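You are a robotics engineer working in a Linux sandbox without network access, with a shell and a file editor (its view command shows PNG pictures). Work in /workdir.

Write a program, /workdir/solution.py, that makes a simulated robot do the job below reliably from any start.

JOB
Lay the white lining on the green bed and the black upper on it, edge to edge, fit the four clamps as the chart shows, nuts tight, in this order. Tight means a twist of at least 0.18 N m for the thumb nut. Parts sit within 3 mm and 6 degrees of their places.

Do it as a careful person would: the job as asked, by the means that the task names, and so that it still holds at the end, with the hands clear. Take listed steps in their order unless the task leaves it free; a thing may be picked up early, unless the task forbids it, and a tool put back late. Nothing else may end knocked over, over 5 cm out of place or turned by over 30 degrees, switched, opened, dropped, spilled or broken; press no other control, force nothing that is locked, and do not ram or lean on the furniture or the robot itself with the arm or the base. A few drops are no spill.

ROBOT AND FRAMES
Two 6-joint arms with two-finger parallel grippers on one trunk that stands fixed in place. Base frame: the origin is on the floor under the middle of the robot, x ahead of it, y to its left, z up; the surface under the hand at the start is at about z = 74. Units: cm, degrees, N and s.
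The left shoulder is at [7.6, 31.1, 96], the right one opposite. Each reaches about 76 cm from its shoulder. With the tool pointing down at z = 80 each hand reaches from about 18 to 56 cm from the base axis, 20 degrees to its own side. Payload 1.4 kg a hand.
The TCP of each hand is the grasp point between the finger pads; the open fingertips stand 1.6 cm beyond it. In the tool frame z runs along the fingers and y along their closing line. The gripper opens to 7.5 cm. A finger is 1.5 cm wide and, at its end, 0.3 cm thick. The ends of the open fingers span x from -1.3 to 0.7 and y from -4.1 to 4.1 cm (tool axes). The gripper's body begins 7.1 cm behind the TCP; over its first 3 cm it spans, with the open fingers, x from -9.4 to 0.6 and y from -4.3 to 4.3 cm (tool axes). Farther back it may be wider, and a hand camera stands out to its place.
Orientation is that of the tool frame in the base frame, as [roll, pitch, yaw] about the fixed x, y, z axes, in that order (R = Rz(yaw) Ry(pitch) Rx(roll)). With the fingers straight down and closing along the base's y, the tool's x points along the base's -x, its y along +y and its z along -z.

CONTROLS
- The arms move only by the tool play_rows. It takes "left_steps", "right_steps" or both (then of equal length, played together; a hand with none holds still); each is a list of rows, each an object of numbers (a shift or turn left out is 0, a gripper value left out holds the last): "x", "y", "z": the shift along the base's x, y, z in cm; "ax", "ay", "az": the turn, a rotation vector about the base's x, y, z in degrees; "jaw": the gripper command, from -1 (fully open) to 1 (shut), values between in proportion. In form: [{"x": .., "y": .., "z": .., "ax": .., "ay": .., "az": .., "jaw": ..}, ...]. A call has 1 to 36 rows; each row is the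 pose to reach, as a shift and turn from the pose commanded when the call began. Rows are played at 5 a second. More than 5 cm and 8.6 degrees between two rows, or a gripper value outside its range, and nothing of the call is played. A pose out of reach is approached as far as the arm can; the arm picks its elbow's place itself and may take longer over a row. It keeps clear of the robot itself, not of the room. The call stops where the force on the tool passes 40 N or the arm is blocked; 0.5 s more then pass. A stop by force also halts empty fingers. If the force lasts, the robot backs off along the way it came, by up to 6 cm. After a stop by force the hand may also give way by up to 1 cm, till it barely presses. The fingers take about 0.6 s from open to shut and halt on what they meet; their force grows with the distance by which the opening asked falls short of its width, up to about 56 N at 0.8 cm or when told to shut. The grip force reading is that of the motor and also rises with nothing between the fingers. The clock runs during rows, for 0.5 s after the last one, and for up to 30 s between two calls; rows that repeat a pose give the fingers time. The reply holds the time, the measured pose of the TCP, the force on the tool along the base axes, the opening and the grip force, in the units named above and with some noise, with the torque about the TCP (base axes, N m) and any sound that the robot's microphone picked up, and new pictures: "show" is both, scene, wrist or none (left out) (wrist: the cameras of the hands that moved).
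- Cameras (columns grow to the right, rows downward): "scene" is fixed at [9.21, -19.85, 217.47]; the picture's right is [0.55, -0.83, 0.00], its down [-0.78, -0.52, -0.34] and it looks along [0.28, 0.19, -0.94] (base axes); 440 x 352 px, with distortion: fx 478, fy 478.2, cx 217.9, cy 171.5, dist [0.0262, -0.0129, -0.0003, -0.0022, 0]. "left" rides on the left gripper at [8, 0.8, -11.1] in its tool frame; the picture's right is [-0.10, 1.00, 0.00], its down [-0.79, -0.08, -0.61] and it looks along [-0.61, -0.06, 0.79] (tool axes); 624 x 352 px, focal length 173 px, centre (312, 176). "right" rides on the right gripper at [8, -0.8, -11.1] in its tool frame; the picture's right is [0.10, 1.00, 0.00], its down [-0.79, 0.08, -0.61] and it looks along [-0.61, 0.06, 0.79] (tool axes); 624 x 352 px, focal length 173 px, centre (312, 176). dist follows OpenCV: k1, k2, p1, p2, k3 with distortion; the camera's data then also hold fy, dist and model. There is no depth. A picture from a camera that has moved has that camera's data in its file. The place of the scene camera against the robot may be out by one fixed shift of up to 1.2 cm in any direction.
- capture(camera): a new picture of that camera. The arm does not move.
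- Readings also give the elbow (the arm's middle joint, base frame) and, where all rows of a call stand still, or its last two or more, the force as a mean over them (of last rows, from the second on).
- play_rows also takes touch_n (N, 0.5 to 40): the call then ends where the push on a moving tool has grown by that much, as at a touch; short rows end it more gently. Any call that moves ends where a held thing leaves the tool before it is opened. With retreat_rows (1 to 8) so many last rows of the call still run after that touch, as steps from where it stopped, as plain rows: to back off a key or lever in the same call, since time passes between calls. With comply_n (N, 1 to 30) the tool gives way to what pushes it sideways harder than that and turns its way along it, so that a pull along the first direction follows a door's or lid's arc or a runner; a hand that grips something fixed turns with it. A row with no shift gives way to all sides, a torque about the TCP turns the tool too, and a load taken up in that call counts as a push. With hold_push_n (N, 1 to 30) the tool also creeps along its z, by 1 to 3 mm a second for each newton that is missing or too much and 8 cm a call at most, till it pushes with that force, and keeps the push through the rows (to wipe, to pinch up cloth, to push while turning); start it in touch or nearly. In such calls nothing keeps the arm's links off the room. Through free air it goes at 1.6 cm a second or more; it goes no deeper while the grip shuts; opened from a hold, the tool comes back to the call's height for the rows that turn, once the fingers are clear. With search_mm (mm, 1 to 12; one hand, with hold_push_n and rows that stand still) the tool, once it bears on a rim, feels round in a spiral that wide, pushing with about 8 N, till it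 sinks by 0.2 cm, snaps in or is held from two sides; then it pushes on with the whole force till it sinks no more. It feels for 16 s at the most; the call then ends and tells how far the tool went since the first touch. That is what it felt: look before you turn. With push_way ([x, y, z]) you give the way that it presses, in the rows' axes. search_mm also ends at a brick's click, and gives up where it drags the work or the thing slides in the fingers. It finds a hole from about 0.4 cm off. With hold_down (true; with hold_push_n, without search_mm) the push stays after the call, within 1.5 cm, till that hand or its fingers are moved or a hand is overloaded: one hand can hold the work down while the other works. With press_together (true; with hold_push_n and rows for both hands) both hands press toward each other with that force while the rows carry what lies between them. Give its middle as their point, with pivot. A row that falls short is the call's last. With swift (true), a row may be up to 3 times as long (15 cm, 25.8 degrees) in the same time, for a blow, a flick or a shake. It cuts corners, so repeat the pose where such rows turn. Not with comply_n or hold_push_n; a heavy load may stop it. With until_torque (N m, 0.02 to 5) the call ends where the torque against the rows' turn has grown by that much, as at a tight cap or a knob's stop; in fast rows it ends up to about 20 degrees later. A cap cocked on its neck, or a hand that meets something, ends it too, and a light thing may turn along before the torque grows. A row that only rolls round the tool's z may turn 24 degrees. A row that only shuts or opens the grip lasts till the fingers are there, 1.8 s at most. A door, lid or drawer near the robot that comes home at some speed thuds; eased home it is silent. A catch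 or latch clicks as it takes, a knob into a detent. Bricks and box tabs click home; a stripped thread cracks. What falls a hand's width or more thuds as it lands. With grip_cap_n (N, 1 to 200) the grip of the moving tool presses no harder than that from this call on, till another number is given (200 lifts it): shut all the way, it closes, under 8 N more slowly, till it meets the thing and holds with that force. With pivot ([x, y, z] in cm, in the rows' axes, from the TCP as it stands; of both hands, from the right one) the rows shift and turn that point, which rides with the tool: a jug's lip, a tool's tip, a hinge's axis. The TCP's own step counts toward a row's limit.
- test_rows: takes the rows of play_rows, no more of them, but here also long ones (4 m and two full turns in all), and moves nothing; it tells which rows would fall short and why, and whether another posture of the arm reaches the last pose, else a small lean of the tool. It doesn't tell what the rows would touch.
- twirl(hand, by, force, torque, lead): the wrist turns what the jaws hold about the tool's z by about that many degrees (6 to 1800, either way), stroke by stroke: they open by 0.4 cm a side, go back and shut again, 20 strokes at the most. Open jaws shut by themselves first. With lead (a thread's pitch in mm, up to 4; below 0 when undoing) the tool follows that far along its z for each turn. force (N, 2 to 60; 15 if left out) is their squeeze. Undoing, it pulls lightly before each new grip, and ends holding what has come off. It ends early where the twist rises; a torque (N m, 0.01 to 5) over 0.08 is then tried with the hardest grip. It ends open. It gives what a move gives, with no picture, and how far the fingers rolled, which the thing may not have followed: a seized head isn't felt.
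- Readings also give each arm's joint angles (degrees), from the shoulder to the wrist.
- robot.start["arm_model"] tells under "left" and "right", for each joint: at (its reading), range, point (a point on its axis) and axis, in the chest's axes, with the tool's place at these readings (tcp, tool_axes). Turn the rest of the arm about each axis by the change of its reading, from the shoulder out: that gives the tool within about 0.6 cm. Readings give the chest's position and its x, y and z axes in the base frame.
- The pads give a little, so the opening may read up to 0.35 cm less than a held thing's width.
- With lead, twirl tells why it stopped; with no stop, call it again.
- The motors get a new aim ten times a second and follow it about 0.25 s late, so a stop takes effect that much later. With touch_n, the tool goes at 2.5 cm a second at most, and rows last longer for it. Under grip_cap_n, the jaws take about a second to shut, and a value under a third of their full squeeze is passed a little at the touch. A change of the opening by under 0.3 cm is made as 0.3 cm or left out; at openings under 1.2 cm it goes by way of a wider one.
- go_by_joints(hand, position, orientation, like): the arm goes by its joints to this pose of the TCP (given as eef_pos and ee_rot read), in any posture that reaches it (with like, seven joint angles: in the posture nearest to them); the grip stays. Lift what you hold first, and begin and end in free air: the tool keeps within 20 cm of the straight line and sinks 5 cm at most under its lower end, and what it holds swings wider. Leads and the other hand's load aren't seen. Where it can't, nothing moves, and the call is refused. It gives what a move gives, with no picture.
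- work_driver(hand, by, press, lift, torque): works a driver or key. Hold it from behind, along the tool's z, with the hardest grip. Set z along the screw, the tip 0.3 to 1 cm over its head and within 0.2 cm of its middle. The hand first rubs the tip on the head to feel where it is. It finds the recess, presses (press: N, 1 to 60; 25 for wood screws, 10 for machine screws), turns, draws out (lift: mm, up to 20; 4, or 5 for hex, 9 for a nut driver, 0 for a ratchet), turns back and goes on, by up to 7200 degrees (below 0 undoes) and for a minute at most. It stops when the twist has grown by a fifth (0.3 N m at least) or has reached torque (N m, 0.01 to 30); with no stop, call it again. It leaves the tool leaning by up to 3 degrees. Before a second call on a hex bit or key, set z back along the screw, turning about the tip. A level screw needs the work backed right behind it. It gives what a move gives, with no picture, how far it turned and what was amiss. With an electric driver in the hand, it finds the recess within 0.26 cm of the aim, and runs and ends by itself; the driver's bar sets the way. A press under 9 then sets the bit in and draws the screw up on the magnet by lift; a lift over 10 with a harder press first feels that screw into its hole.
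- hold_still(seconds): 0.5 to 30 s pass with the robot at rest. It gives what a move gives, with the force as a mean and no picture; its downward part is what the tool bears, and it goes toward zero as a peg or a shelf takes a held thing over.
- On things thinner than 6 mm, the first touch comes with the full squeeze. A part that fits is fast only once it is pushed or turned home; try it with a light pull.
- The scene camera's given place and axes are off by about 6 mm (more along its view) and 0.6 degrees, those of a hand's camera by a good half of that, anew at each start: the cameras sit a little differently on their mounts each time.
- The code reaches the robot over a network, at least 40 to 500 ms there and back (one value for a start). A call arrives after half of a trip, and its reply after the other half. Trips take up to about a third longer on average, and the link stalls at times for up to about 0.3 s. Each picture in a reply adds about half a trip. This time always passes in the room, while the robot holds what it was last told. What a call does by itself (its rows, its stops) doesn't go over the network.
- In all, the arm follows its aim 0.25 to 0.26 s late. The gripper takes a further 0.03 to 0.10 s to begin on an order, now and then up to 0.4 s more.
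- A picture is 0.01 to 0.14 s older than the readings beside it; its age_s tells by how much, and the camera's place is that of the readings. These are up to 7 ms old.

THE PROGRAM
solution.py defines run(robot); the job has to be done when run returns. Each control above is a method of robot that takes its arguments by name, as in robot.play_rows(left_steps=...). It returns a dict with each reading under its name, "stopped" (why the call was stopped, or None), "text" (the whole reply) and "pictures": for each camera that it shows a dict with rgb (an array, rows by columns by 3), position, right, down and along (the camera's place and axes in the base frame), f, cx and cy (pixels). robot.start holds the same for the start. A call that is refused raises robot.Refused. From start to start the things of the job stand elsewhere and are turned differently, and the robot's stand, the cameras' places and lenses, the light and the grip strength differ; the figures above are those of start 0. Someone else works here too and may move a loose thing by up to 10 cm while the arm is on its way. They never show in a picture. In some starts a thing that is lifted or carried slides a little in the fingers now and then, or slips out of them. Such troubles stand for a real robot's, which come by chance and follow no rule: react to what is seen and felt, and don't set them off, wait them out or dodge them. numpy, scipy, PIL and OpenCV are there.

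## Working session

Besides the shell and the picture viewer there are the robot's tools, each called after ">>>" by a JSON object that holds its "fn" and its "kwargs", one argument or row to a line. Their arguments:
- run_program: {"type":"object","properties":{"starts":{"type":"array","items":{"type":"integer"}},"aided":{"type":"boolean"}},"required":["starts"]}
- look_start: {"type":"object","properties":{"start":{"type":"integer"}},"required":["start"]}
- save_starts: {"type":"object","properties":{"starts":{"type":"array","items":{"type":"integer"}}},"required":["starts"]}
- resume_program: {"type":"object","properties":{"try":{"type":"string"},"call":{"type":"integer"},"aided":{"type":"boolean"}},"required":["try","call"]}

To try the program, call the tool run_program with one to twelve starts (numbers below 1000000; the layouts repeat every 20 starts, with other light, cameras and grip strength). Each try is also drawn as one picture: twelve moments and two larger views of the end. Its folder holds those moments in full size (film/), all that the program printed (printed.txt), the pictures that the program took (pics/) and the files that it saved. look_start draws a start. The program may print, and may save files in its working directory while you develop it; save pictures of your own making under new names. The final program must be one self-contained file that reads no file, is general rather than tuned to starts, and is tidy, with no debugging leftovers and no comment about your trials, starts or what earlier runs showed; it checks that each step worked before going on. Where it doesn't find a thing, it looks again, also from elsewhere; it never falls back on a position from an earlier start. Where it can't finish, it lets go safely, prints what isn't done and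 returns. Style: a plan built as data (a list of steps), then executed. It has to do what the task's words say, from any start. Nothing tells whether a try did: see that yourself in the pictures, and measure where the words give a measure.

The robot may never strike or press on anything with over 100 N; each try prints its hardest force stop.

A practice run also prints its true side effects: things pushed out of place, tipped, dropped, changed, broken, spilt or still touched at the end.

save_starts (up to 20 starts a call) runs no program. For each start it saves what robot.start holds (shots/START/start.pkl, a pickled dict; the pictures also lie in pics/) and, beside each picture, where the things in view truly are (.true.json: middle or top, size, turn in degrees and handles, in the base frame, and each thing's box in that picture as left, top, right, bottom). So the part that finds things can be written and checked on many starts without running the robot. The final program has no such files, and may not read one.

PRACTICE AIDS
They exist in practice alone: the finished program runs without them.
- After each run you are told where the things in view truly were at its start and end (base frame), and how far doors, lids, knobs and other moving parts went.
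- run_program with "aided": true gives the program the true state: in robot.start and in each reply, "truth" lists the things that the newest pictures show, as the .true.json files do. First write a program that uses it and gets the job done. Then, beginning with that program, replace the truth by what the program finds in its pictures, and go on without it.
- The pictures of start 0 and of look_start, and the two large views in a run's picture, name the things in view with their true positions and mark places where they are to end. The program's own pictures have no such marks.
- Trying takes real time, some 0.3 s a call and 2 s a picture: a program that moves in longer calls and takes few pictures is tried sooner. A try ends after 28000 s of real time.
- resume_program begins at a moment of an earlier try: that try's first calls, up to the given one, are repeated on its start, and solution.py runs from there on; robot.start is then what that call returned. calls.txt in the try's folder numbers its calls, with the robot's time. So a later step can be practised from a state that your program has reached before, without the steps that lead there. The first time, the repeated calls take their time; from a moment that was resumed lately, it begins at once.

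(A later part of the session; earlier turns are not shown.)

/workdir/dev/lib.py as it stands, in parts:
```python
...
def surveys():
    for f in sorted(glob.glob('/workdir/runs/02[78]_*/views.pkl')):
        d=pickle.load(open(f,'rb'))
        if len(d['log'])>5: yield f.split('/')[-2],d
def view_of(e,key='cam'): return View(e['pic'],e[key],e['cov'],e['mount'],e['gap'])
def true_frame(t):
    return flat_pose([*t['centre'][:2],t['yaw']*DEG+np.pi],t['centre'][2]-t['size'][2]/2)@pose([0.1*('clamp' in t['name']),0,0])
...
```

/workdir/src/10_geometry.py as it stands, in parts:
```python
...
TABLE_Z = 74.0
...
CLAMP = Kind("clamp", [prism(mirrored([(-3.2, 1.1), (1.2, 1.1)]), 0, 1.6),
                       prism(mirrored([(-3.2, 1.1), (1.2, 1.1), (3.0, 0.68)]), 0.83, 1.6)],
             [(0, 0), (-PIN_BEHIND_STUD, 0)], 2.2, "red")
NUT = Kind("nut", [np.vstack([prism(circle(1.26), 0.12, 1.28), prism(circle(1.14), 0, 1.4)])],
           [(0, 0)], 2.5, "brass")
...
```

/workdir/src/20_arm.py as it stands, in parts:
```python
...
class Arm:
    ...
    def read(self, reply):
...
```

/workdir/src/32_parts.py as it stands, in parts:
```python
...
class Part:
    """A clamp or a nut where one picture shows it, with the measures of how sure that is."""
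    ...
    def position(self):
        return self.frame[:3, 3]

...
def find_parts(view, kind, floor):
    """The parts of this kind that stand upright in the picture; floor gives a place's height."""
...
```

```bash
cd /workdir && cat dev/e3.py | head -40; cut -c1-170 runs/010_start0/out.txt | head -30
```

```text
OWN=np.array([(9.3,-10.9),(9.3,10.9),(-8.8,4.8),(-8.8,-4.8)])
def T(rig,P):
    for t in truth(rig,'junior'):
        c=np.array(t['own_corners'])
        if abs(t['centre'][1]-P[1])<15: out('      ',t['name'][7:],(c[:,:2]-P[:2]-OWN).round(1).tolist(),c[:,2],t['top_z'],t['lies_open'])
def cloth_place(rig,name):
    c=np.array(truth(rig,name)[0]['own_corners'])[:,:2];m=OWN.mean(0);s=(OWN-m).T@(c-c.mean(0))
    yaw=np.arctan2(s[0,1]-s[1,0],s[0,0]+s[1,1]);return np.r_[c.mean(0)-turn([0,0,yaw])[:2,:2]@m,yaw]
TIPS=pose([0.3,0,TIP])
def drag(rig,a,F0,F1,z,spot=(4,0),gap=7,depth=0.6,yaw=0,dgap=0):
    p=apply(F0,[*spot,z+TIP+0.1]);yaw=0.5*a.bearing(p)
    G=a.eased(tool_pose(p,yaw))
    rig.go(a,a.eased(shifted(G,[0,0,3.5])),shifted(G,[0,0,0.5]),gap=gap)
    rig.go(a,shifted(G,[0,0,-depth]),stride=0.5,pressing=True);say(rig,a,'press')
    if dgap: rig.stay(a,gap=gap+dgap,hold=1)
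    S=a.tool@TIPS;goal=F1@inverse(F0)@S
    ok=rig.trim(a,goal,TIPS,LEVEL_WRIST);e=difference(goal,a.tool@TIPS);say(rig,a,'drag err %s %.1f'%(e[:2],e[5]/DEG))
    rig.go(a,shifted(a.tool,[0,0,0.6]),a.eased(shifted(a.tool,[0,0,3])),a.eased(tool_pose([F1[0,3],F1[1,3]+a.sign*3,86],yaw)),show='wrist')
def cloth_exp(robot,rig,a,name,tr,P,yaw,gap,push,z0,xp=-4.8,clear=1.2):
    c=np.array(tr[name]['centre']);g=np.array([c[0]-1,c[1],TABLE_Z])
    def at(x,z,tilt=0): return nudged(tool_pose(g+[x,0,TIP+z],yaw),np.r_[0,0,0,0,-tilt*DEG,0])
    rig.go(a,at(xp,3),at(xp,0.6),gap=gap);say(rig,a,'above')
    rig.stay(a,hold=7,hold_push_n=push);say(rig,a,'push')
    rig.stay(a,hold=2,hold_push_n=push,gap=0,show='wrist');say(rig,a,'pinch');T(rig,c-[1,0,0])
    xf=xp+gap/2;H=10.5-xf
    rig.go(a,at(xp,2),at(xp+4,9,15),at(9,H+3.5,30),hold=1);say(rig,a,'lift')
    g[:]=[P[0],P[1],z0]
    rig.go(a,at(10,H+2.5,30),hold=3,show='wrist');say(rig,a,'over');T(rig,P);snap(rig,P,tr)
    rig.go(a,at(9.5,H-0.5,30),at(6,H-4,25),hold=1,stride=1.5,show='wrist');say(rig,a,'touch');T(rig,P)
    rig.go(a,at(xf+3,3.5,5),at(xf+1,clear+0.3,0),at(xf,clear),hold=1,stride=1.5,show='wrist');say(rig,a,'down');T(rig,P);snap(rig,P,tr)
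    rig.stay(a,gap=2.5,hold=2);say(rig,a,'open')
    rig.go(a,at(xf,5),a.eased(at(0,10)),show='wrist');say(rig,a,'look');T(rig,P);snap(rig,P,tr)
def experiment(robot,rig,L,R,P,tr):
    a=L;rig.robot.start['x']=0
    rig.go(a,a.eased(tool_pose([P[0],P[1]+5,86],-20*DEG)),show='wrist')
    pl=cloth_place(rig,'lining');out('place',pl[:2]-P[:2],pl[2]/DEG)
    drag(rig,a,flat_pose(pl,0),flat_pose(P,0),BED_Z+0.2,dgap=-0.4);T(rig,P)
    rig.go(a,tool_pose([30,a.sign*36,90],0));snap(rig,P,tr)
    a=R
place [-0.97 -0.02] -4.713546012491058
20 t56 w8 press l [44.7  -0.78 77.15] yaw -38.5 tilt [ 7.85 -6.11] F [-3.1  2.6  2.5] M [0.08 0.05 0.05] gap 7.46 0.0 
21 t57 w12 drag err [0.15 0.1 ] 0.3 l [45.53 -0.6  77.17] yaw -34.0 tilt [ 8.11 -5.34] F [-9.3  7.2  0.8] M [-0.09  0.   -0.07] gap 7.46 0.0 
22 t58 w16 drag err [0.14 0.1 ] -0.1 l [45.54 -0.61 77.14] yaw -33.6 tilt [ 8.11 -5.37] F [-3.   1.8  5.3] M [ 0.03  0.05 -0.03] gap 7.46 0.1 
23 t60 w20 drag err [0.14 0.11] 0.1 l [45.54 -0.62 77.12] yaw -33.9 tilt [ 8.01 -5.49] F [ 1.6 -2.1  6.2] M [0.11 0.03 0.04] gap 7.46 0.1 
       lining [[-1.2, -0.6], [-0.2, -0.3], [-0.2, -0.0], [-0.5, 0.7]] [75.2 75.2 75.2 75.2] 75.9 1.0
place [-0.52 -0.06] -2.5387751170628166
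26 t64 w30 press l [45.19 -0.43 77.14] yaw -38.1 tilt [ 7.7  -5.66] F [ 2.7 -0.3  3.5] M [-0.1   0.13  0.03] gap 7.46 0.0 
27 t66 w35 drag err [0.26 0.12] 0.5 l [45.45 -0.36 77.2 ] yaw -36.0 tilt [ 7.46 -5.11] F [ 5.1 -4.2  1.4] M [ 0.    0.12 -0.07] gap 7.46 0.2 
28 t67 w39 drag err [0.3  0.09] 0.4 l [45.41 -0.33 77.1 ] yaw -35.9 tilt [ 7.41 -5.18] F [ 1.2 -2.1  5.7] M [-0.03  0.01 -0.06] gap 7.46 0.1 
29 t68 w42 drag err [0.26 0.1 ] -0.2 l [45.45 -0.34 77.1 ] yaw -35.3 tilt [ 7.42 -5.2 ] F [-0.6 -1.2  4.4] M [ 0.02  0.06 -0.07] gap 7.46 0.1 
       lining [[-0.6, -0.4], [-0.4, -0.0], [-0.2, -0.4], [-0.2, 0.3]] [75.2 75.2 75.2 75.2] 75.9 1.0
place [-0.35 -0.14] -0.4621288538925587
32 t72 w54 press l [45.53 -0.6  77.14] yaw -37.9 tilt [ 8.19 -6.15] F [-4.1  4.3  4. ] M [-0.03 -0.01  0.05] gap 7.46 0.0 
33 t74 w57 drag err [-0.04  0.31] 0.2 l [45.92 -0.74 77.14] yaw -37.6 tilt [ 8.43 -6.19] F [-8.8  6.6  3. ] M [-0.08  0.06 -0.04] gap 7.46 0.1 
34 t75 w61 drag err [-0.04  0.29] 0.2 l [45.93 -0.72 77.11] yaw -37.7 tilt [ 8.29 -6.66] F [-11.3   6.7   3. ] M [ 0.03 -0.14  0.08] gap 7.46 0.1 
35 t76 w65 drag err [-0.07  0.32] 0.1 l [45.95 -0.75 77.12] yaw -37.6 tilt [ 8.54 -6.53] F [-2.8  1.   4.6] M [ 0.09 -0.01 -0.04] gap 7.46 0.0 
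       lining [[-0.2, -0.6], [-0.1, -0.2], [0.2, -0.7], [0.1, -0.0]] [75.2 75.2 75.2 75.2] 75.9 1.0
SNAP 37
```

```bash
cd /workdir && cat > dev/t_z.py <<'E'
exec(open('/workdir/dev/lib.py').read())
for kind in (CLAMP,NUT):
  for name,d in surveys():
    for e in d['log']:
        v=view_of(e)
        for p in find_parts(v,kind,lambda p:TABLE_Z):
            if p.sure and p.distance<24:
                q=Part(v,kind,p.frame,np.array([2,2,2,1e-5,1e-5,0.3*(kind is CLAMP)]),(2,2,2))
                t=min([t for t in e['truth'] if kind.name in t['name']],key=lambda t:np.linalg.norm(t['centre'][:2]-p.position[:2]));F=true_frame(t)
                print(kind.name,name[4:],e['side'][0],e['tag'][:5],'cal' if np.abs(e['cam']-e['prior']).max()>1e-6 else '   ','d %.0f r %.0f'%(p.distance,np.hypot(p.position[0]-6,abs(p.position[1])-30)),'fixed',(p.position-F[:3,3])[:2],'free',q.position-F[:3,3],'%.2f'%q.match,'sd',np.sqrt(np.diag(e['cov']))[:3])
E
python3 dev/t_z.py
```

```text
clamp start3 l close     d 18 r 57 fixed [0.22 0.23] free [0.18 0.23 0.05] 1.00 sd [0.2  0.17 0.19]
clamp start13 l close     d 18 r 45 fixed [0.35 0.4 ] free [ 0.4   0.41 -0.07] 1.00 sd [0.24 0.14 0.15]
clamp start13 l close     d 17 r 63 fixed [0.64 0.33] free [0.48 0.36 0.12] 1.00 sd [0.18 0.21 0.25]
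clamp start2 l close cal d 19 r 49 fixed [ 0.14 -0.12] free [ 0.31 -0.17 -0.3 ] 1.00 sd [0.17 0.14 0.12]
clamp start27 l close     d 18 r 48 fixed [0.23 0.25] free [ 0.39  0.25 -0.24] 0.84 sd [0.21 0.15 0.13]
clamp start27 l close cal d 21 r 48 fixed [ 0.16 -0.09] free [ 0.48  0.09 -0.39] 1.00 sd [0.18 0.12 0.1 ]
clamp start30 l close     d 19 r 48 fixed [0.4  0.24] free [ 0.41  0.24 -0.01] 1.00 sd [0.19 0.14 0.18]
clamp start30 l close     d 18 r 38 fixed [0.35 0.22] free [ 0.46  0.24 -0.15] 1.00 sd [0.2  0.11 0.12]
clamp start30 l close     d 22 r 41 fixed [0.36 0.12] free [ 0.69 -0.08 -0.32] 0.96 sd [0.2  0.11 0.12]
clamp start31 l close     d 18 r 39 fixed [0.35 0.08] free [ 0.42 -0.02 -0.15] 0.94 sd [0.22 0.11 0.12]
clamp start31 l close cal d 18 r 38 fixed [0.06 0.02] free [ 0.28 -0.07 -0.31] 1.00 sd [0.19 0.1  0.11]
clamp start34 l close cal d 19 r 38 fixed [ 0.01 -0.05] free [ 0.23 -0.09 -0.31] 0.93 sd [0.18 0.11 0.1 ]
clamp start9 l close     d 16 r 68 fixed [0.71 0.16] free [0.4  0.13 0.18] 1.00 sd [0.2  0.23 0.29]
clamp start9 l close     d 17 r 56 fixed [0.16 0.12] free [ 0.24  0.12 -0.09] 0.96 sd [0.15 0.17 0.21]
nut start3 r close     d 18 r 37 fixed [0.23 0.22] free [ 0.48  0.12 -0.32] 1.00 sd [0.25 0.16 0.16]
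nut start3 r close     d 18 r 49 fixed [0.37 0.14] free [ 0.57  0.13 -0.22] 1.00 sd [0.2  0.14 0.15]
nut start3 r close     d 23 r 54 fixed [0.43 0.14] free [ 0.88  0.3  -0.37] 1.00 sd [0.2  0.14 0.15]
nut start13 r close     d 19 r 49 fixed [0.31 0.14] free [0.28 0.14 0.04] 1.00 sd [0.16 0.15 0.13]
nut start13 r close     d 18 r 41 fixed [0.2  0.18] free [ 0.14 -0.09  0.37] 0.93 sd [0.16 0.15 0.13]
nut start13 r close cal d 19 r 41 fixed [0.09 0.21] free [ 0.21  0.25 -0.15] 1.00 sd [0.15 0.09 0.09]
nut start2 r close     d 19 r 54 fixed [0.26 0.1 ] free [0.11 0.16 0.17] 1.00 sd [0.21 0.15 0.2 ]
nut start2 r close     d 17 r 66 fixed [0.4  0.21] free [0.   0.27 0.23] 1.00 sd [0.2  0.23 0.24]
nut start27 r close     d 18 r 45 fixed [0.22 0.13] free [ 0.33  0.09 -0.14] 1.00 sd [0.21 0.14 0.16]
nut start27 r close     d 18 r 51 fixed [0.38 0.2 ] free [0.37 0.2  0.01] 1.00 sd [0.16 0.14 0.17]
nut start27 r close     d 17 r 45 fixed [0.31 0.16] free [0.22 0.4  0.3 ] 0.80 sd [0.16 0.14 0.17]
nut start30 r close     d 19 r 46 fixed [0.56 0.2 ] free [0.4  0.24 0.18] 1.00 sd [0.24 0.14 0.18]
nut start30 r close     d 18 r 46 fixed [0.34 0.07] free [0.25 0.06 0.09] 1.00 sd [0.18 0.12 0.13]
nut start31 r close     d 18 r 45 fixed [0.2  0.05] free [-0.03  0.04  0.27] 1.00 sd [0.19 0.14 0.19]
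nut start31 r close     d 19 r 47 fixed [0.27 0.04] free [0.01 0.13 0.29] 1.00 sd [0.19 0.14 0.19]
nut start31 r close     d 19 r 42 fixed [0.15 0.1 ] free [-0.1  -0.14  0.37] 1.00 sd [0.19 0.14 0.19]
nut start31 r close     d 18 r 42 fixed [0.21 0.09] free [ 0.01 -0.01  0.29] 1.00 sd [0.18 0.13 0.16]
nut start31 r close     d 19 r 45 fixed [0.3  0.01] free [-0.02  0.09  0.35] 1.00 sd [0.18 0.13 0.16]
nut start31 r close     d 21 r 47 fixed [ 0.34 -0.01] free [0.04 0.2  0.34] 1.00 sd [0.18 0.13 0.16]
nut start34 r close     d 24 r 43 fixed [ 0.2  -0.02] free [ 0.59  0.16 -0.32] 1.00 sd [0.22 0.14 0.16]
nut start34 r close     d 19 r 40 fixed [ 0.24 -0.  ] free [ 0.46 -0.07 -0.25] 1.00 sd [0.22 0.14 0.16]
nut start34 r close     d 18 r 43 fixed [0.23 0.11] free [ 0.41  0.11 -0.19] 1.00 sd [0.17 0.12 0.14]
nut start34 r close     d 19 r 40 fixed [0.22 0.14] free [0.19 0.2  0.07] 0.97 sd [0.17 0.12 0.14]
nut start34 r close     d 19 r 37 fixed [0.19 0.15] free [ 0.11 -0.08  0.25] 0.91 sd [0.17 0.12 0.14]
nut start9 r close cal d 18 r 42 fixed [0.07 0.21] free [ 0.38  0.31 -0.36] 1.00 sd [0.16 0.11 0.09]
```

```bash
cd /workdir && ls -la . src dev && cat build.py && cat src/10_geometry.py src/20_arm.py
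```

```text
.:
total 96
drwxr-xr-x  9 agent agent  4096 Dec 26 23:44 .
drwxr-xr-x 22 root  root   4096 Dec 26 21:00 ..
-rw-r--r--  1 agent agent   259 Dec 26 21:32 build.py
drwxr-xr-x  3 agent agent  4096 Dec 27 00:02 dev
drwxr-xr-x  2 agent agent  4096 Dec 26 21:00 pics
drwxr-xr-x 38 agent agent  4096 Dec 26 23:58 runs
drwxr-xr-x 26 agent agent  4096 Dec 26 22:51 shots
-rw-r--r--  1 agent agent 51751 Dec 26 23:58 solution.py
drwxr-xr-x  2 agent agent  4096 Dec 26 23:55 src
drwxr-xr-x  3 agent agent  4096 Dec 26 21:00 start0
drwxr-xr-x  2 agent agent  4096 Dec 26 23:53 v

dev:
total 612
drwxr-xr-x 3 agent agent   4096 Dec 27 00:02 .
drwxr-xr-x 9 agent agent   4096 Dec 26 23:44 ..
-rw-r--r-- 1 agent agent    256 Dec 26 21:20 C49.npy
drwxr-xr-x 2 agent agent   4096 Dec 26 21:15 __pycache__
-rw-r--r-- 1 agent agent 447821 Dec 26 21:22 ba.pkl
-rw-r--r-- 1 agent agent   6248 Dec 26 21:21 ba.py
-rw-r--r-- 1 agent agent   1821 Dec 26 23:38 clampfit.py
-rw-r--r-- 1 agent agent   4787 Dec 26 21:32 e1.py
-rw-r--r-- 1 agent agent   1181 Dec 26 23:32 e10.py
-rw-r--r-- 1 agent agent   1056 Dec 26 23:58 e11.py
-rw-r--r-- 1 agent agent   2042 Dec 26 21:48 e2.py
-rw-r--r-- 1 agent agent   2825 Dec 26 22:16 e3.py
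-rw-r--r-- 1 agent agent    609 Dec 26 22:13 e4.py
-rw-r--r-- 1 agent agent   2469 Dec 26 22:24 e5.py
-rw-r--r-- 1 agent agent   1827 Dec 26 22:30 e6.py
-rw-r--r-- 1 agent agent    615 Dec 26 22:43 e7.py
-rw-r--r-- 1 agent agent   1614 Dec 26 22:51 e8.py
-rw-r--r-- 1 agent agent   1882 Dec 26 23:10 e9.py
-rw-r--r-- 1 agent agent    534 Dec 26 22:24 e_common.py
-rw-r--r-- 1 agent agent   3577 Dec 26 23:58 exp_base.py
-rw-r--r-- 1 agent agent   1662 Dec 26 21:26 fingers.py
-rw-r--r-- 1 agent agent   2311 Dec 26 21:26 fingers2.py
-rw-r--r-- 1 agent agent   1762 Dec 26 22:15 fric.py
-rw-r--r-- 1 agent agent   2296 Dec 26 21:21 geo0.py
-rw-r--r-- 1 agent agent   1197 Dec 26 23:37 hand.py
-rw-r--r-- 1 agent agent   1651 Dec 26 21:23 kcal.py
-rw-r--r-- 1 agent agent   1874 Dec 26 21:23 kcal2.py
-rw-r--r-- 1 agent agent   1722 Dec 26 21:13 kin0.py
-rwxr-xr-x 1 agent agent    276 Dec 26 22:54 last.sh
-rw-r--r-- 1 agent agent    941 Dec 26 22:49 layouts.py
-rw-r--r-- 1 agent agent   1316 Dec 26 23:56 lib.py
-rw-r--r-- 1 agent agent   2272 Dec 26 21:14 lib0.py
-rw-r--r-- 1 agent agent    925 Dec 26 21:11 mont.py
-rw-r--r-- 1 agent agent     15 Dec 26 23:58 resume.txt
-rw-r--r-- 1 agent agent   2621 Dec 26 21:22 studs.py
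-rw-r--r-- 1 agent agent   3001 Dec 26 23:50 survey.py
-rw-r--r-- 1 agent agent    468 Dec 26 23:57 t_chart.py
-rw-r--r-- 1 agent agent   1938 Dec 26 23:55 t_parts.py
-rw-r--r-- 1 agent agent   1563 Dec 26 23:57 t_plate.py
-rw-r--r-- 1 agent agent   2121 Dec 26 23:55 t_shape.py
-rw-r--r-- 1 agent agent    790 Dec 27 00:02 t_z.py
-rw-r--r-- 1 agent agent      2 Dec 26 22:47 variant.txt

src:
total 60
drwxr-xr-x 2 agent agent  4096 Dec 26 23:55 .
drwxr-xr-x 9 agent agent  4096 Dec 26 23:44 ..
-rw-r--r-- 1 agent agent  7200 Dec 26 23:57 10_geometry.py
-rw-r--r-- 1 agent agent 11823 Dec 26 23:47 20_arm.py
-rw-r--r-- 1 agent agent 12998 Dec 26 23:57 30_vision.py
-rw-r--r-- 1 agent agent  8166 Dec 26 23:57 32_parts.py
-rw-r--r-- 1 agent agent  6397 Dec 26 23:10 40_motion.py
import sys,glob
parts=sorted(glob.glob('/workdir/src/*.py'))
if len(sys.argv)>1 and sys.argv[1]!='final':
    parts=[p for p in parts if p.split('/')[-1]<sys.argv[1]]+sys.argv[2:]
open('/workdir/solution.py','w').write(''.join(open(p).read() for p in parts))
"""Loads a stitching pallet: lining, upper, four finger clamps, four thumb nuts.

The arms read their own pose wrongly by degrees, so each arm is calibrated as it works, from
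what its hand camera sees of the pallet and of its own fingers. Lengths are in cm and angles in
radians, except where a name says otherwise. A pose is a 4 x 4 matrix; a place is (x, y, yaw).
"""
import cv2
import numpy as np
from scipy import ndimage

DEG = np.pi / 180
UP = np.array([0.0, 0.0, 1.0])
SIDES = ("left", "right")


# ---------------------------------------------------------------- geometry

def turn(vector):
    return cv2.Rodrigues(np.asarray(vector, float))[0]


def turn_vector(rotation):
    return cv2.Rodrigues(np.ascontiguousarray(rotation))[0].ravel()


def pose(position, rotation=np.eye(3)):
    result = np.eye(4)
    result[:3, :3] = rotation
    result[:3, 3] = position
    return result


def inverse(frame):
    return pose(-frame[:3, :3].T @ frame[:3, 3], frame[:3, :3].T)


def apply(frame, points):
    return np.asarray(points, float) @ frame[:3, :3].T + frame[:3, 3]


def nudged(frame, step):
    """The frame shifted by step[:3] and turned about its own origin by step[3:], in world axes."""
    return pose(frame[:3, 3] + step[:3], turn(step[3:]) @ frame[:3, :3])


def shifted(frame, shift):
    return pose(frame[:3, 3] + shift, frame[:3, :3])


def difference(goal, frame):
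    """The step for which nudged(frame, step) is the goal."""
    return np.r_[goal[:3, 3] - frame[:3, 3], turn_vector(goal[:3, :3] @ frame[:3, :3].T)]


def flat_pose(place, z):
    return pose([place[0], place[1], z], turn([0, 0, place[2]]))


def place_of(frame):
    return np.array([frame[0, 3], frame[1, 3], np.arctan2(frame[1, 0], frame[0, 0])])


def tool_pose(position, yaw, pitch=0.0, roll=0.0):
    """Fingers down, the hand camera looking toward yaw; pitch swings the tips that way too."""
    rotation = turn([0, 0, yaw]) @ turn([0, -pitch, 0]) @ turn([roll, 0, 0])
    return pose(position, rotation @ np.diag([-1.0, 1.0, -1.0]))


def yaw_of(tool):
    return np.arctan2(-tool[0, 1], tool[1, 1])


def wrapped(angle):
    return (angle + np.pi) % (2 * np.pi) - np.pi


def unit(vectors):
    return vectors / np.maximum(np.linalg.norm(vectors, axis=-1, keepdims=True), 1e-9)


def cross(a, b):
    return np.stack([a[..., 1] * b[..., 2] - a[..., 2] * b[..., 1],
                     a[..., 2] * b[..., 0] - a[..., 0] * b[..., 2],
                     a[..., 0] * b[..., 1] - a[..., 1] * b[..., 0]], -1)


def at_height(points, z):
    return np.column_stack([points, np.full(len(points), z)])


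def mirrored(half):
    """A closed polygon, counterclockwise, from its half on the +y side given from -x on."""
    half = np.array(half, float)
    other = half * [1, -1]
    return np.vstack([other, half[::-1][half[::-1, 1] > 0]])


def circle(radius, count=24):
    angles = np.arange(count) * 2 * np.pi / count
    return radius * np.column_stack([np.cos(angles), np.sin(angles)])


def prism(polygon, low, high):
    return np.vstack([at_height(polygon, low), at_height(polygon, high)])


def along_edges(polygon, spacing, corner_gap=0.0):
    """Evenly spaced points on a closed polygon with their tangents, but none at sharp corners."""
    polygon = np.asarray(polygon, float)
    sides = np.roll(polygon, -1, 0) - polygon
    ends = np.r_[0, np.cumsum(np.linalg.norm(sides, axis=1))]
    count = max(int(ends[-1] / spacing), 4)
    runs = (np.arange(count) + 0.5) * ends[-1] / count
    index = np.searchsorted(ends, runs) - 1
    tangents = unit(sides)
    points = polygon[index] + tangents[index] * (runs - ends[index])[:, None]
    keep = np.ones(count, bool)
    for corner in polygon[(tangents * np.roll(tangents, 1, 0)).sum(1) < 0.7]:
        keep &= np.linalg.norm(points - corner, axis=1) >= corner_gap
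    return points[keep], tangents[index][keep]


def depth_inside(polygon, points):
    """Signed distance of each point from the polygon's outline, positive inside."""
    contour = np.asarray(polygon, np.float32)
    return np.array([cv2.pointPolygonTest(contour, (float(p[0]), float(p[1])), True)
                     for p in points])


# ---------------------------------------------------------------- shapes of the things

TABLE_Z = 74.0
PLATE_Z = TABLE_Z + 0.77
BED_Z = TABLE_Z + 1.1
STUD_TOP_Z = PLATE_Z + 2.3

# In the pallet's frame, x from the toe to the heel. A cloth in its place has the same frame.
PLATE = mirrored([(-12.12, 15.13), (11.77, 15.13)])
BED = mirrored([
    (-10.10, 0.00), (-10.06, 1.28), (-9.93, 2.54), (-9.62, 3.77), (-9.33, 4.33), (-9.02, 4.89),
    (-8.60, 5.37), (-8.16, 5.83), (-7.14, 6.59), (-6.02, 7.21), (-4.83, 7.69), (-3.60, 8.08),
    (-1.75, 8.64), (0.13, 9.06), (2.64, 9.63), (5.78, 10.35), (9.54, 11.22), (10.02, 8.55),
    (10.48, 5.93), (10.71, 4.64), (10.74, 3.32)])
CLOTH = mirrored([
    (-9.87, 0.00), (-9.84, 1.25), (-9.72, 2.49), (-9.45, 3.71), (-9.19, 4.29), (-8.85, 4.82),
    (-8.44, 5.31), (-7.98, 5.74), (-6.95, 6.48), (-5.84, 7.08), (-4.66, 7.54), (-3.46, 7.91),
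    (-1.66, 8.45), (0.17, 8.86), (2.61, 9.38), (5.65, 10.06), (9.31, 10.91), (9.65, 8.94),
    (10.05, 6.75), (10.36, 5.45), (10.50, 4.55), (10.45, 3.66), (10.22, 2.83), (9.86, 2.08),
    (9.37, 1.41), (8.70, 0.94), (7.95, 0.58), (7.12, 0.38), (6.24, 0.36), (4.93, 0.56),
    (3.65, 0.93), (2.37, 1.36), (1.48, 1.59), (1.00, 1.61), (0.53, 1.52), (0.11, 1.26),
    (-0.18, 0.88), (-0.36, 0.45), (-0.41, 0.00)])
# Each seat is the place of a clamp: its stud, and the way that its nose points.
SEATS = [(x, side * y, -side * yaw * DEG)
         for x, y, yaw in ((-8.75, 8.0, 52.2), (3.1, 11.3, 79.0)) for side in (1, -1)]
PIN_BEHIND_STUD = 2.2

# One finger's silhouette as its camera sees it: x and z in the tool frame, y from the pad.
FINGER = np.array([(-4.656, 0.202, -3.255), (-0.580, -0.020, 1.370), (0.565, 0.056, 1.689),
                   (0.703, 0.265, 1.543), (0.717, 0.736, -1.177), (0.735, 2.396, -5.205)])
TIP = 1.6
FULL_GAP = 7.5


class Kind:
    """The shape of a clamp or a nut: convex solids on z = 0, round the hole for the stud."""

    def __init__(self, name, solids, holes, width, channel):
        self.name, self.solids, self.width, self.channel = name, solids, width, channel
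        self.corners = np.vstack(solids)
        self.height = self.corners[:, 2].max()
        self.half_length = self.corners[:, 0].max()
        self.holes = at_height(holes, self.height)


CLAMP = Kind("clamp", [prism(mirrored([(-3.2, 1.1), (1.2, 1.1)]), 0, 1.6),
                       prism(mirrored([(-3.2, 1.1), (1.2, 1.1), (3.0, 0.68)]), 0.83, 1.6)],
             [(0, 0), (-PIN_BEHIND_STUD, 0)], 2.2, "red")
NUT = Kind("nut", [np.vstack([prism(circle(1.26), 0.12, 1.28), prism(circle(1.14), 0, 1.4)])],
           [(0, 0)], 2.5, "brass")
# The chart stands behind the pallet and leans back; its frame is at the middle of its foot.
CHART_HALF_WIDTH, CHART_DEPTH, CHART_LEAN = 21.0, 19.3, 30 * DEG
CHART_FACE = np.array([np.sin(CHART_LEAN), 0, np.cos(CHART_LEAN)])
CHART = np.array([point + [0, y, 0] for y in (-CHART_HALF_WIDTH, CHART_HALF_WIDTH)
                  for point in (np.zeros(3), 30.6 * CHART_FACE, np.array([CHART_DEPTH, 0, 0]))])


# ---------------------------------------------------------------- arms

JOINTS = [0, 1, 3, 4, 5, 6]
FRICTION_LAG = np.array([0.22, 0.92, 0.50, 0.48, 0.48, 0.38]) * DEG
LAG_SCATTER = 0.18 * DEG
SHOULDER_STIFFNESS = 5000.0
# Errors of an arm: joint zeros, place and turn of its base and of its camera, play, sag.
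ZERO, BASE, MOUNT, PLAY, SAG = (slice(0, 6), slice(6, 12), slice(12, 18), slice(18, 24),
                                slice(24, 27))
ERROR_SPREAD = np.r_[np.array([2.0, 0.8, 0.8, 3.0, 3.0, 3.0]) * DEG,
                     [3.5, 3.5, 1.2], np.array([0.7, 0.7, 4.0]) * DEG,
                     [0.3] * 3, [0.35 * DEG] * 3, [0.08 * DEG] * 6, [0.3 * DEG] * 3]
USUAL_ERRORS = np.r_[np.zeros(18), np.array([-0.12, -0.04, 0, -0.03, -0.08, -0.03]) * DEG,
                     np.zeros(3)]


def read_tool(reply, side):
    roll, pitch, yaw = np.array(reply[side + "_ee_rot"]) * DEG
    rotation = turn([0, 0, yaw]) @ turn([0, pitch, 0]) @ turn([roll, 0, 0])
    return pose(reply[side + "_eef_pos"], rotation)


def nearest_rotation(columns):
    left, _, right = np.linalg.svd(np.column_stack(columns))
    return left @ right


def read_camera(picture):
    axes = nearest_rotation([picture["right"], picture["down"], picture["along"]])
    return pose(picture["position"], axes)


class Arm:
    """One arm's kinematics, both as its motors read them and as the pictures show them to be."""

    def __init__(self, start, side):
        model = start["arm_model"][side]
        chest = pose(start["chest position"], nearest_rotation(start["chest axes"]))
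        self.side = side
        self.sign = 1 if side == "left" else -1
        self.reference = np.array(model["at"])[JOINTS] * DEG
        self.limits = np.array(model["range"])[JOINTS] * DEG
        self.points = apply(chest, np.array(model["point"])[JOINTS])
        self.axes = unit(np.array(model["axis"])[JOINTS] @ chest[:3, :3].T)
        self.reference_tool = chest @ pose(model["tcp"], nearest_rotation(model["tool_axes"]))
        self.mount = inverse(read_tool(start, side)) @ read_camera(start["pictures"][side])
        self.measure_links()
        self.errors = USUAL_ERRORS.copy()
        self.covariance = np.diag(ERROR_SPREAD ** 2)
        self.sightings = []
        self.finger_sightings = []
        self.lose_aim(start)

    def measure_links(self):
        """The links of the upright arm, as height + 1j * reach, and the TCP from the wrist."""
        tool, points, _ = self.chain(np.array([0, 0, 0, 0, 90, 0]) * DEG)
        wrist = np.r_[points[5, :2], points[4, 2]]
        steps = np.diff(np.vstack([points[:4], wrist]), axis=0)
        self.links = steps[:, 2] + 1j * steps[:, 0]
        self.wrist_to_tcp = -apply(inverse(tool), wrist)

    def read(self, reply):
        self.read_pose = read_tool(reply, self.side)
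        joints = np.array(reply[self.side + "_joint angles"])[JOINTS] * DEG
        self.joints = self.solve(self.read_pose, joints, self.chain)[0]
        self.set_aim(self.aim)
        self.gap = reply[self.side + "_finger_gap"]
        self.grip = reply[self.side + "_grip_force"]
        self.force = np.array(reply.get(self.side + "_mean force")
                              or reply[self.side + "_contact_force"])
        self.moment = np.array(reply[self.side + "_moment"])

    def lose_aim(self, reply):
        """The robot has set the commanded pose itself, somewhere near the pose that is read."""
        self.aim = read_tool(reply, self.side)
        self.aim_doubt = np.full(6, (0.5 * DEG) ** 2)
        self.read(reply)

    def follow_push(self, force):
        """The robot has moved the commanded pose along the tool till it presses with this force."""
        along = self.aim[:3, 2]
        ahead = along @ (self.aim[:3, 3] - self.read_pose[:3, 3])
        give = (force + 3) * self.radius(self.aim[:3, 3]) ** 2 / SHOULDER_STIFFNESS
        self.set_aim(shifted(self.aim, along * (give - ahead)))
        self.aim_doubt = np.maximum(self.aim_doubt, (1.0 * DEG) ** 2)

    def set_aim(self, aim):
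        self.aim = aim
        self.lag = self.solve(aim, self.joints, self.chain)[0] - self.joints
        self.play = np.clip(self.lag / (0.5 * self.friction(self.joints)), -1, 1)

    def infer_aim(self, runs):
        """After these last runs through free air, the joints trail the aim by their friction."""
        gain = (np.abs(runs) > DEG) * self.aim_doubt / (self.aim_doubt + LAG_SCATTER ** 2)
        lag = self.lag + gain * (np.sign(runs) * self.friction(self.joints) - self.lag)
        self.aim_doubt = (1 - gain) * self.aim_doubt + (0.04 * DEG) ** 2
        self.set_aim(self.chain(self.joints + lag)[0])

    def margin(self, joints):
        """How far the joints are from the nearest end of their ranges."""
        return np.minimum(joints - self.limits[:, 0], self.limits[:, 1] - joints).min(-1)

    def chain(self, joints):
        """The tool's pose as the motors would read it, with each joint's point and axis."""
        rotation, shift = np.eye(3), np.zeros(3)
        points, axes = np.empty((6, 3)), np.empty((6, 3))
        for k, (point, axis) in enumerate(zip(self.points, self.axes)):
            points[k], axes[k] = rotation @ point + shift, rotation @ axis
            rotation = rotation @ turn(axis * (joints[k] - self.reference[k]))
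            shift = points[k] - rotation @ point
        return pose(shift, rotation) @ self.reference_tool, points, axes

    def sag_loads(self, joints):
        """About how far out the weights lie from the three pitch joints, less the usual."""
        upper = np.sin(joints[1])
        fore = np.sin(joints[1] + joints[2])
        hand = np.sin(joints[1] + joints[2] + joints[3])
        return np.array([upper + 0.7 * fore + 0.3 * hand - 1.1, fore + 0.4 * hand - 0.8, hand])

    def friction(self, joints):
        """By how much each joint trails its aim as it slides; the shoulder's load adds to it."""
        return FRICTION_LAG * [1, max(1 + self.sag_loads(joints)[0] / 1.1, 0.3), 1, 1, 1, 1]

    def true_chain(self, joints, play=np.zeros(6)):
        true_joints = joints + self.errors[ZERO] + self.errors[PLAY] * play
        true_joints[1:4] += self.errors[SAG] * self.sag_loads(joints)
        tool, points, axes = self.chain(true_joints)
        base = self.base
        return base @ tool, apply(base, points), axes @ base[:3, :3].T

    @property
    def base(self):
        foot = pose(self.points[0])
        return nudged(foot, self.errors[BASE]) @ inverse(foot)

    @property
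    def tool(self):
        return self.true_chain(self.joints, self.play)[0]

    @property
    def true_mount(self):
        return nudged(self.mount, self.errors[MOUNT])

    def solve(self, goal, joints, chain=None):
        """The joint readings for a pose of the tool, and whether they reach it."""
        chain = chain or self.true_chain
        joints = joints.copy()
        scale = np.array([1, 1, 1, 20, 20, 20.0])
        for _ in range(30):
            tool, points, axes = chain(joints)
            miss = difference(goal, tool) * scale
            if np.abs(miss).max() < 2e-3:
                return joints, True
            slopes = np.hstack([cross(axes, tool[:3, 3] - points), axes]) * scale
            step = np.linalg.solve(slopes @ slopes.T + 0.05 * np.eye(6), slopes @ miss)
            joints += step * min(1.0, 0.4 / np.abs(step).max())
        return joints, False

    def bearing(self, position):
        """The direction from the shoulder to this position."""
        return np.arctan2(position[1] - self.points[0, 1], position[0] - self.points[0, 0])

    def radius(self, position):
        return np.hypot(*(position[:2] - self.points[0, :2]))

    def postures(self, tools):
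        """Joint readings for any number of poses, without play and sag; nan where too far."""
        tools = inverse(self.base) @ tools
        across, along = tools[..., :3, 0], tools[..., :3, 2]
        wrist = tools[..., :3, 3] - tools[..., :3, :3] @ self.wrist_to_tcp - self.points[0]
        outward = unit(wrist * [1, 1, 0])
        hinge = cross(UP, outward)
        pitch = np.arctan2((along * outward).sum(-1), along[..., 2]) % (2 * np.pi)
        shoulder, upper, fore, link = self.links
        reach = (wrist[..., 2] + 1j * (wrist * outward).sum(-1)
                 - shoulder - link * np.exp(1j * pitch))
        cosine = (abs(reach) ** 2 - abs(upper) ** 2 - abs(fore) ** 2) / abs(2 * upper * fore)
        elbow = np.arccos(np.clip(cosine, -1, 1)) - np.angle(fore)
        lift = np.angle(reach / (upper + fore * np.exp(1j * elbow)))
        unrolled = np.cos(pitch)[..., None] * outward - np.sin(pitch)[..., None] * UP
        roll = np.arctan2((cross(unrolled, across) * along).sum(-1), (unrolled * across).sum(-1))
        joints = [-self.sign * np.arctan2(outward[..., 1], outward[..., 0]), lift, elbow,
                  pitch - lift - elbow, np.arccos(-self.sign * (along * hinge).sum(-1)),
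                  -self.sign * roll]
        return np.where(cosine[..., None] < 0.97, np.stack(joints, -1) - self.errors[ZERO], np.nan)

    def reaches(self, tools, spare=3 * DEG):
        return self.margin(self.postures(tools)) > spare

    def leaned(self, tool, angle):
        """The pose with its fingers swung away from the shoulder."""
        bearing = self.bearing(tool[:3, 3])
        return nudged(tool, angle * np.array([0, 0, 0, np.sin(bearing), -np.cos(bearing), 0]))

    def eased(self, tool):
        """The pose, leaned as far as the arm needs to reach it."""
        for angle in np.arange(0, 61, 5) * DEG:
            if self.reaches(self.leaned(tool, angle)):
                return self.leaned(tool, angle)
        raise Trouble("the %s arm can't reach %s" % (self.side, tool[:3, 3].round()))

    def camera_model(self, joints, play):
        """The camera's pose, its slopes by the errors, and the scatter that they don't explain."""
        tool, points, axes = self.true_chain(joints, play)
        camera = tool @ self.true_mount
        by_joint = np.hstack([cross(axes, camera[:3, 3] - points), axes]).T
        slopes = np.zeros((6, len(self.errors)))
        slopes[:, ZERO] = by_joint
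        slopes[:, BASE] = np.eye(6)
        slopes[:3, 9:12] = cross(np.eye(3), camera[:3, 3] - points[0]).T
        slopes[:, MOUNT] = np.kron(np.eye(2), tool[:3, :3])
        slopes[:, PLAY] = by_joint * play
        slopes[:, SAG] = by_joint[:, 1:4] * self.sag_loads(joints)
        scatter = (by_joint @ by_joint.T * (0.08 * DEG) ** 2
                   + np.diag([0.02 ** 2] * 3 + [(0.04 * DEG) ** 2] * 3))
        return camera, slopes, scatter

    def expected_camera(self):
        camera, slopes, scatter = self.camera_model(self.joints, self.play)
        return camera, slopes @ self.covariance @ slopes.T + scatter

    def calibrate(self):
        """Finds the errors that best explain all sightings of the pallet and of the fingers."""
        for _ in range(4):
            normal = np.diag(ERROR_SPREAD ** -2.0)
            pull = normal @ (USUAL_ERRORS - self.errors)
            for mount, weight in self.finger_sightings:
                normal[MOUNT, MOUNT] += weight
                pull[MOUNT] += weight @ difference(mount, self.true_mount)
            for joints, play, seen, information in self.sightings:
                camera, slopes, scatter = self.camera_model(joints, play)
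                weight = information @ np.linalg.inv(np.eye(6) + scatter @ information)
                miss = difference(seen, camera)
                if len(self.sightings) > 4:
                    weight = weight / (1 + miss @ weight @ miss / 30)
                normal += slopes.T @ weight @ slopes
                pull += slopes.T @ weight @ miss
            self.covariance = np.linalg.inv(normal)
            self.errors = self.errors + self.covariance @ pull
```

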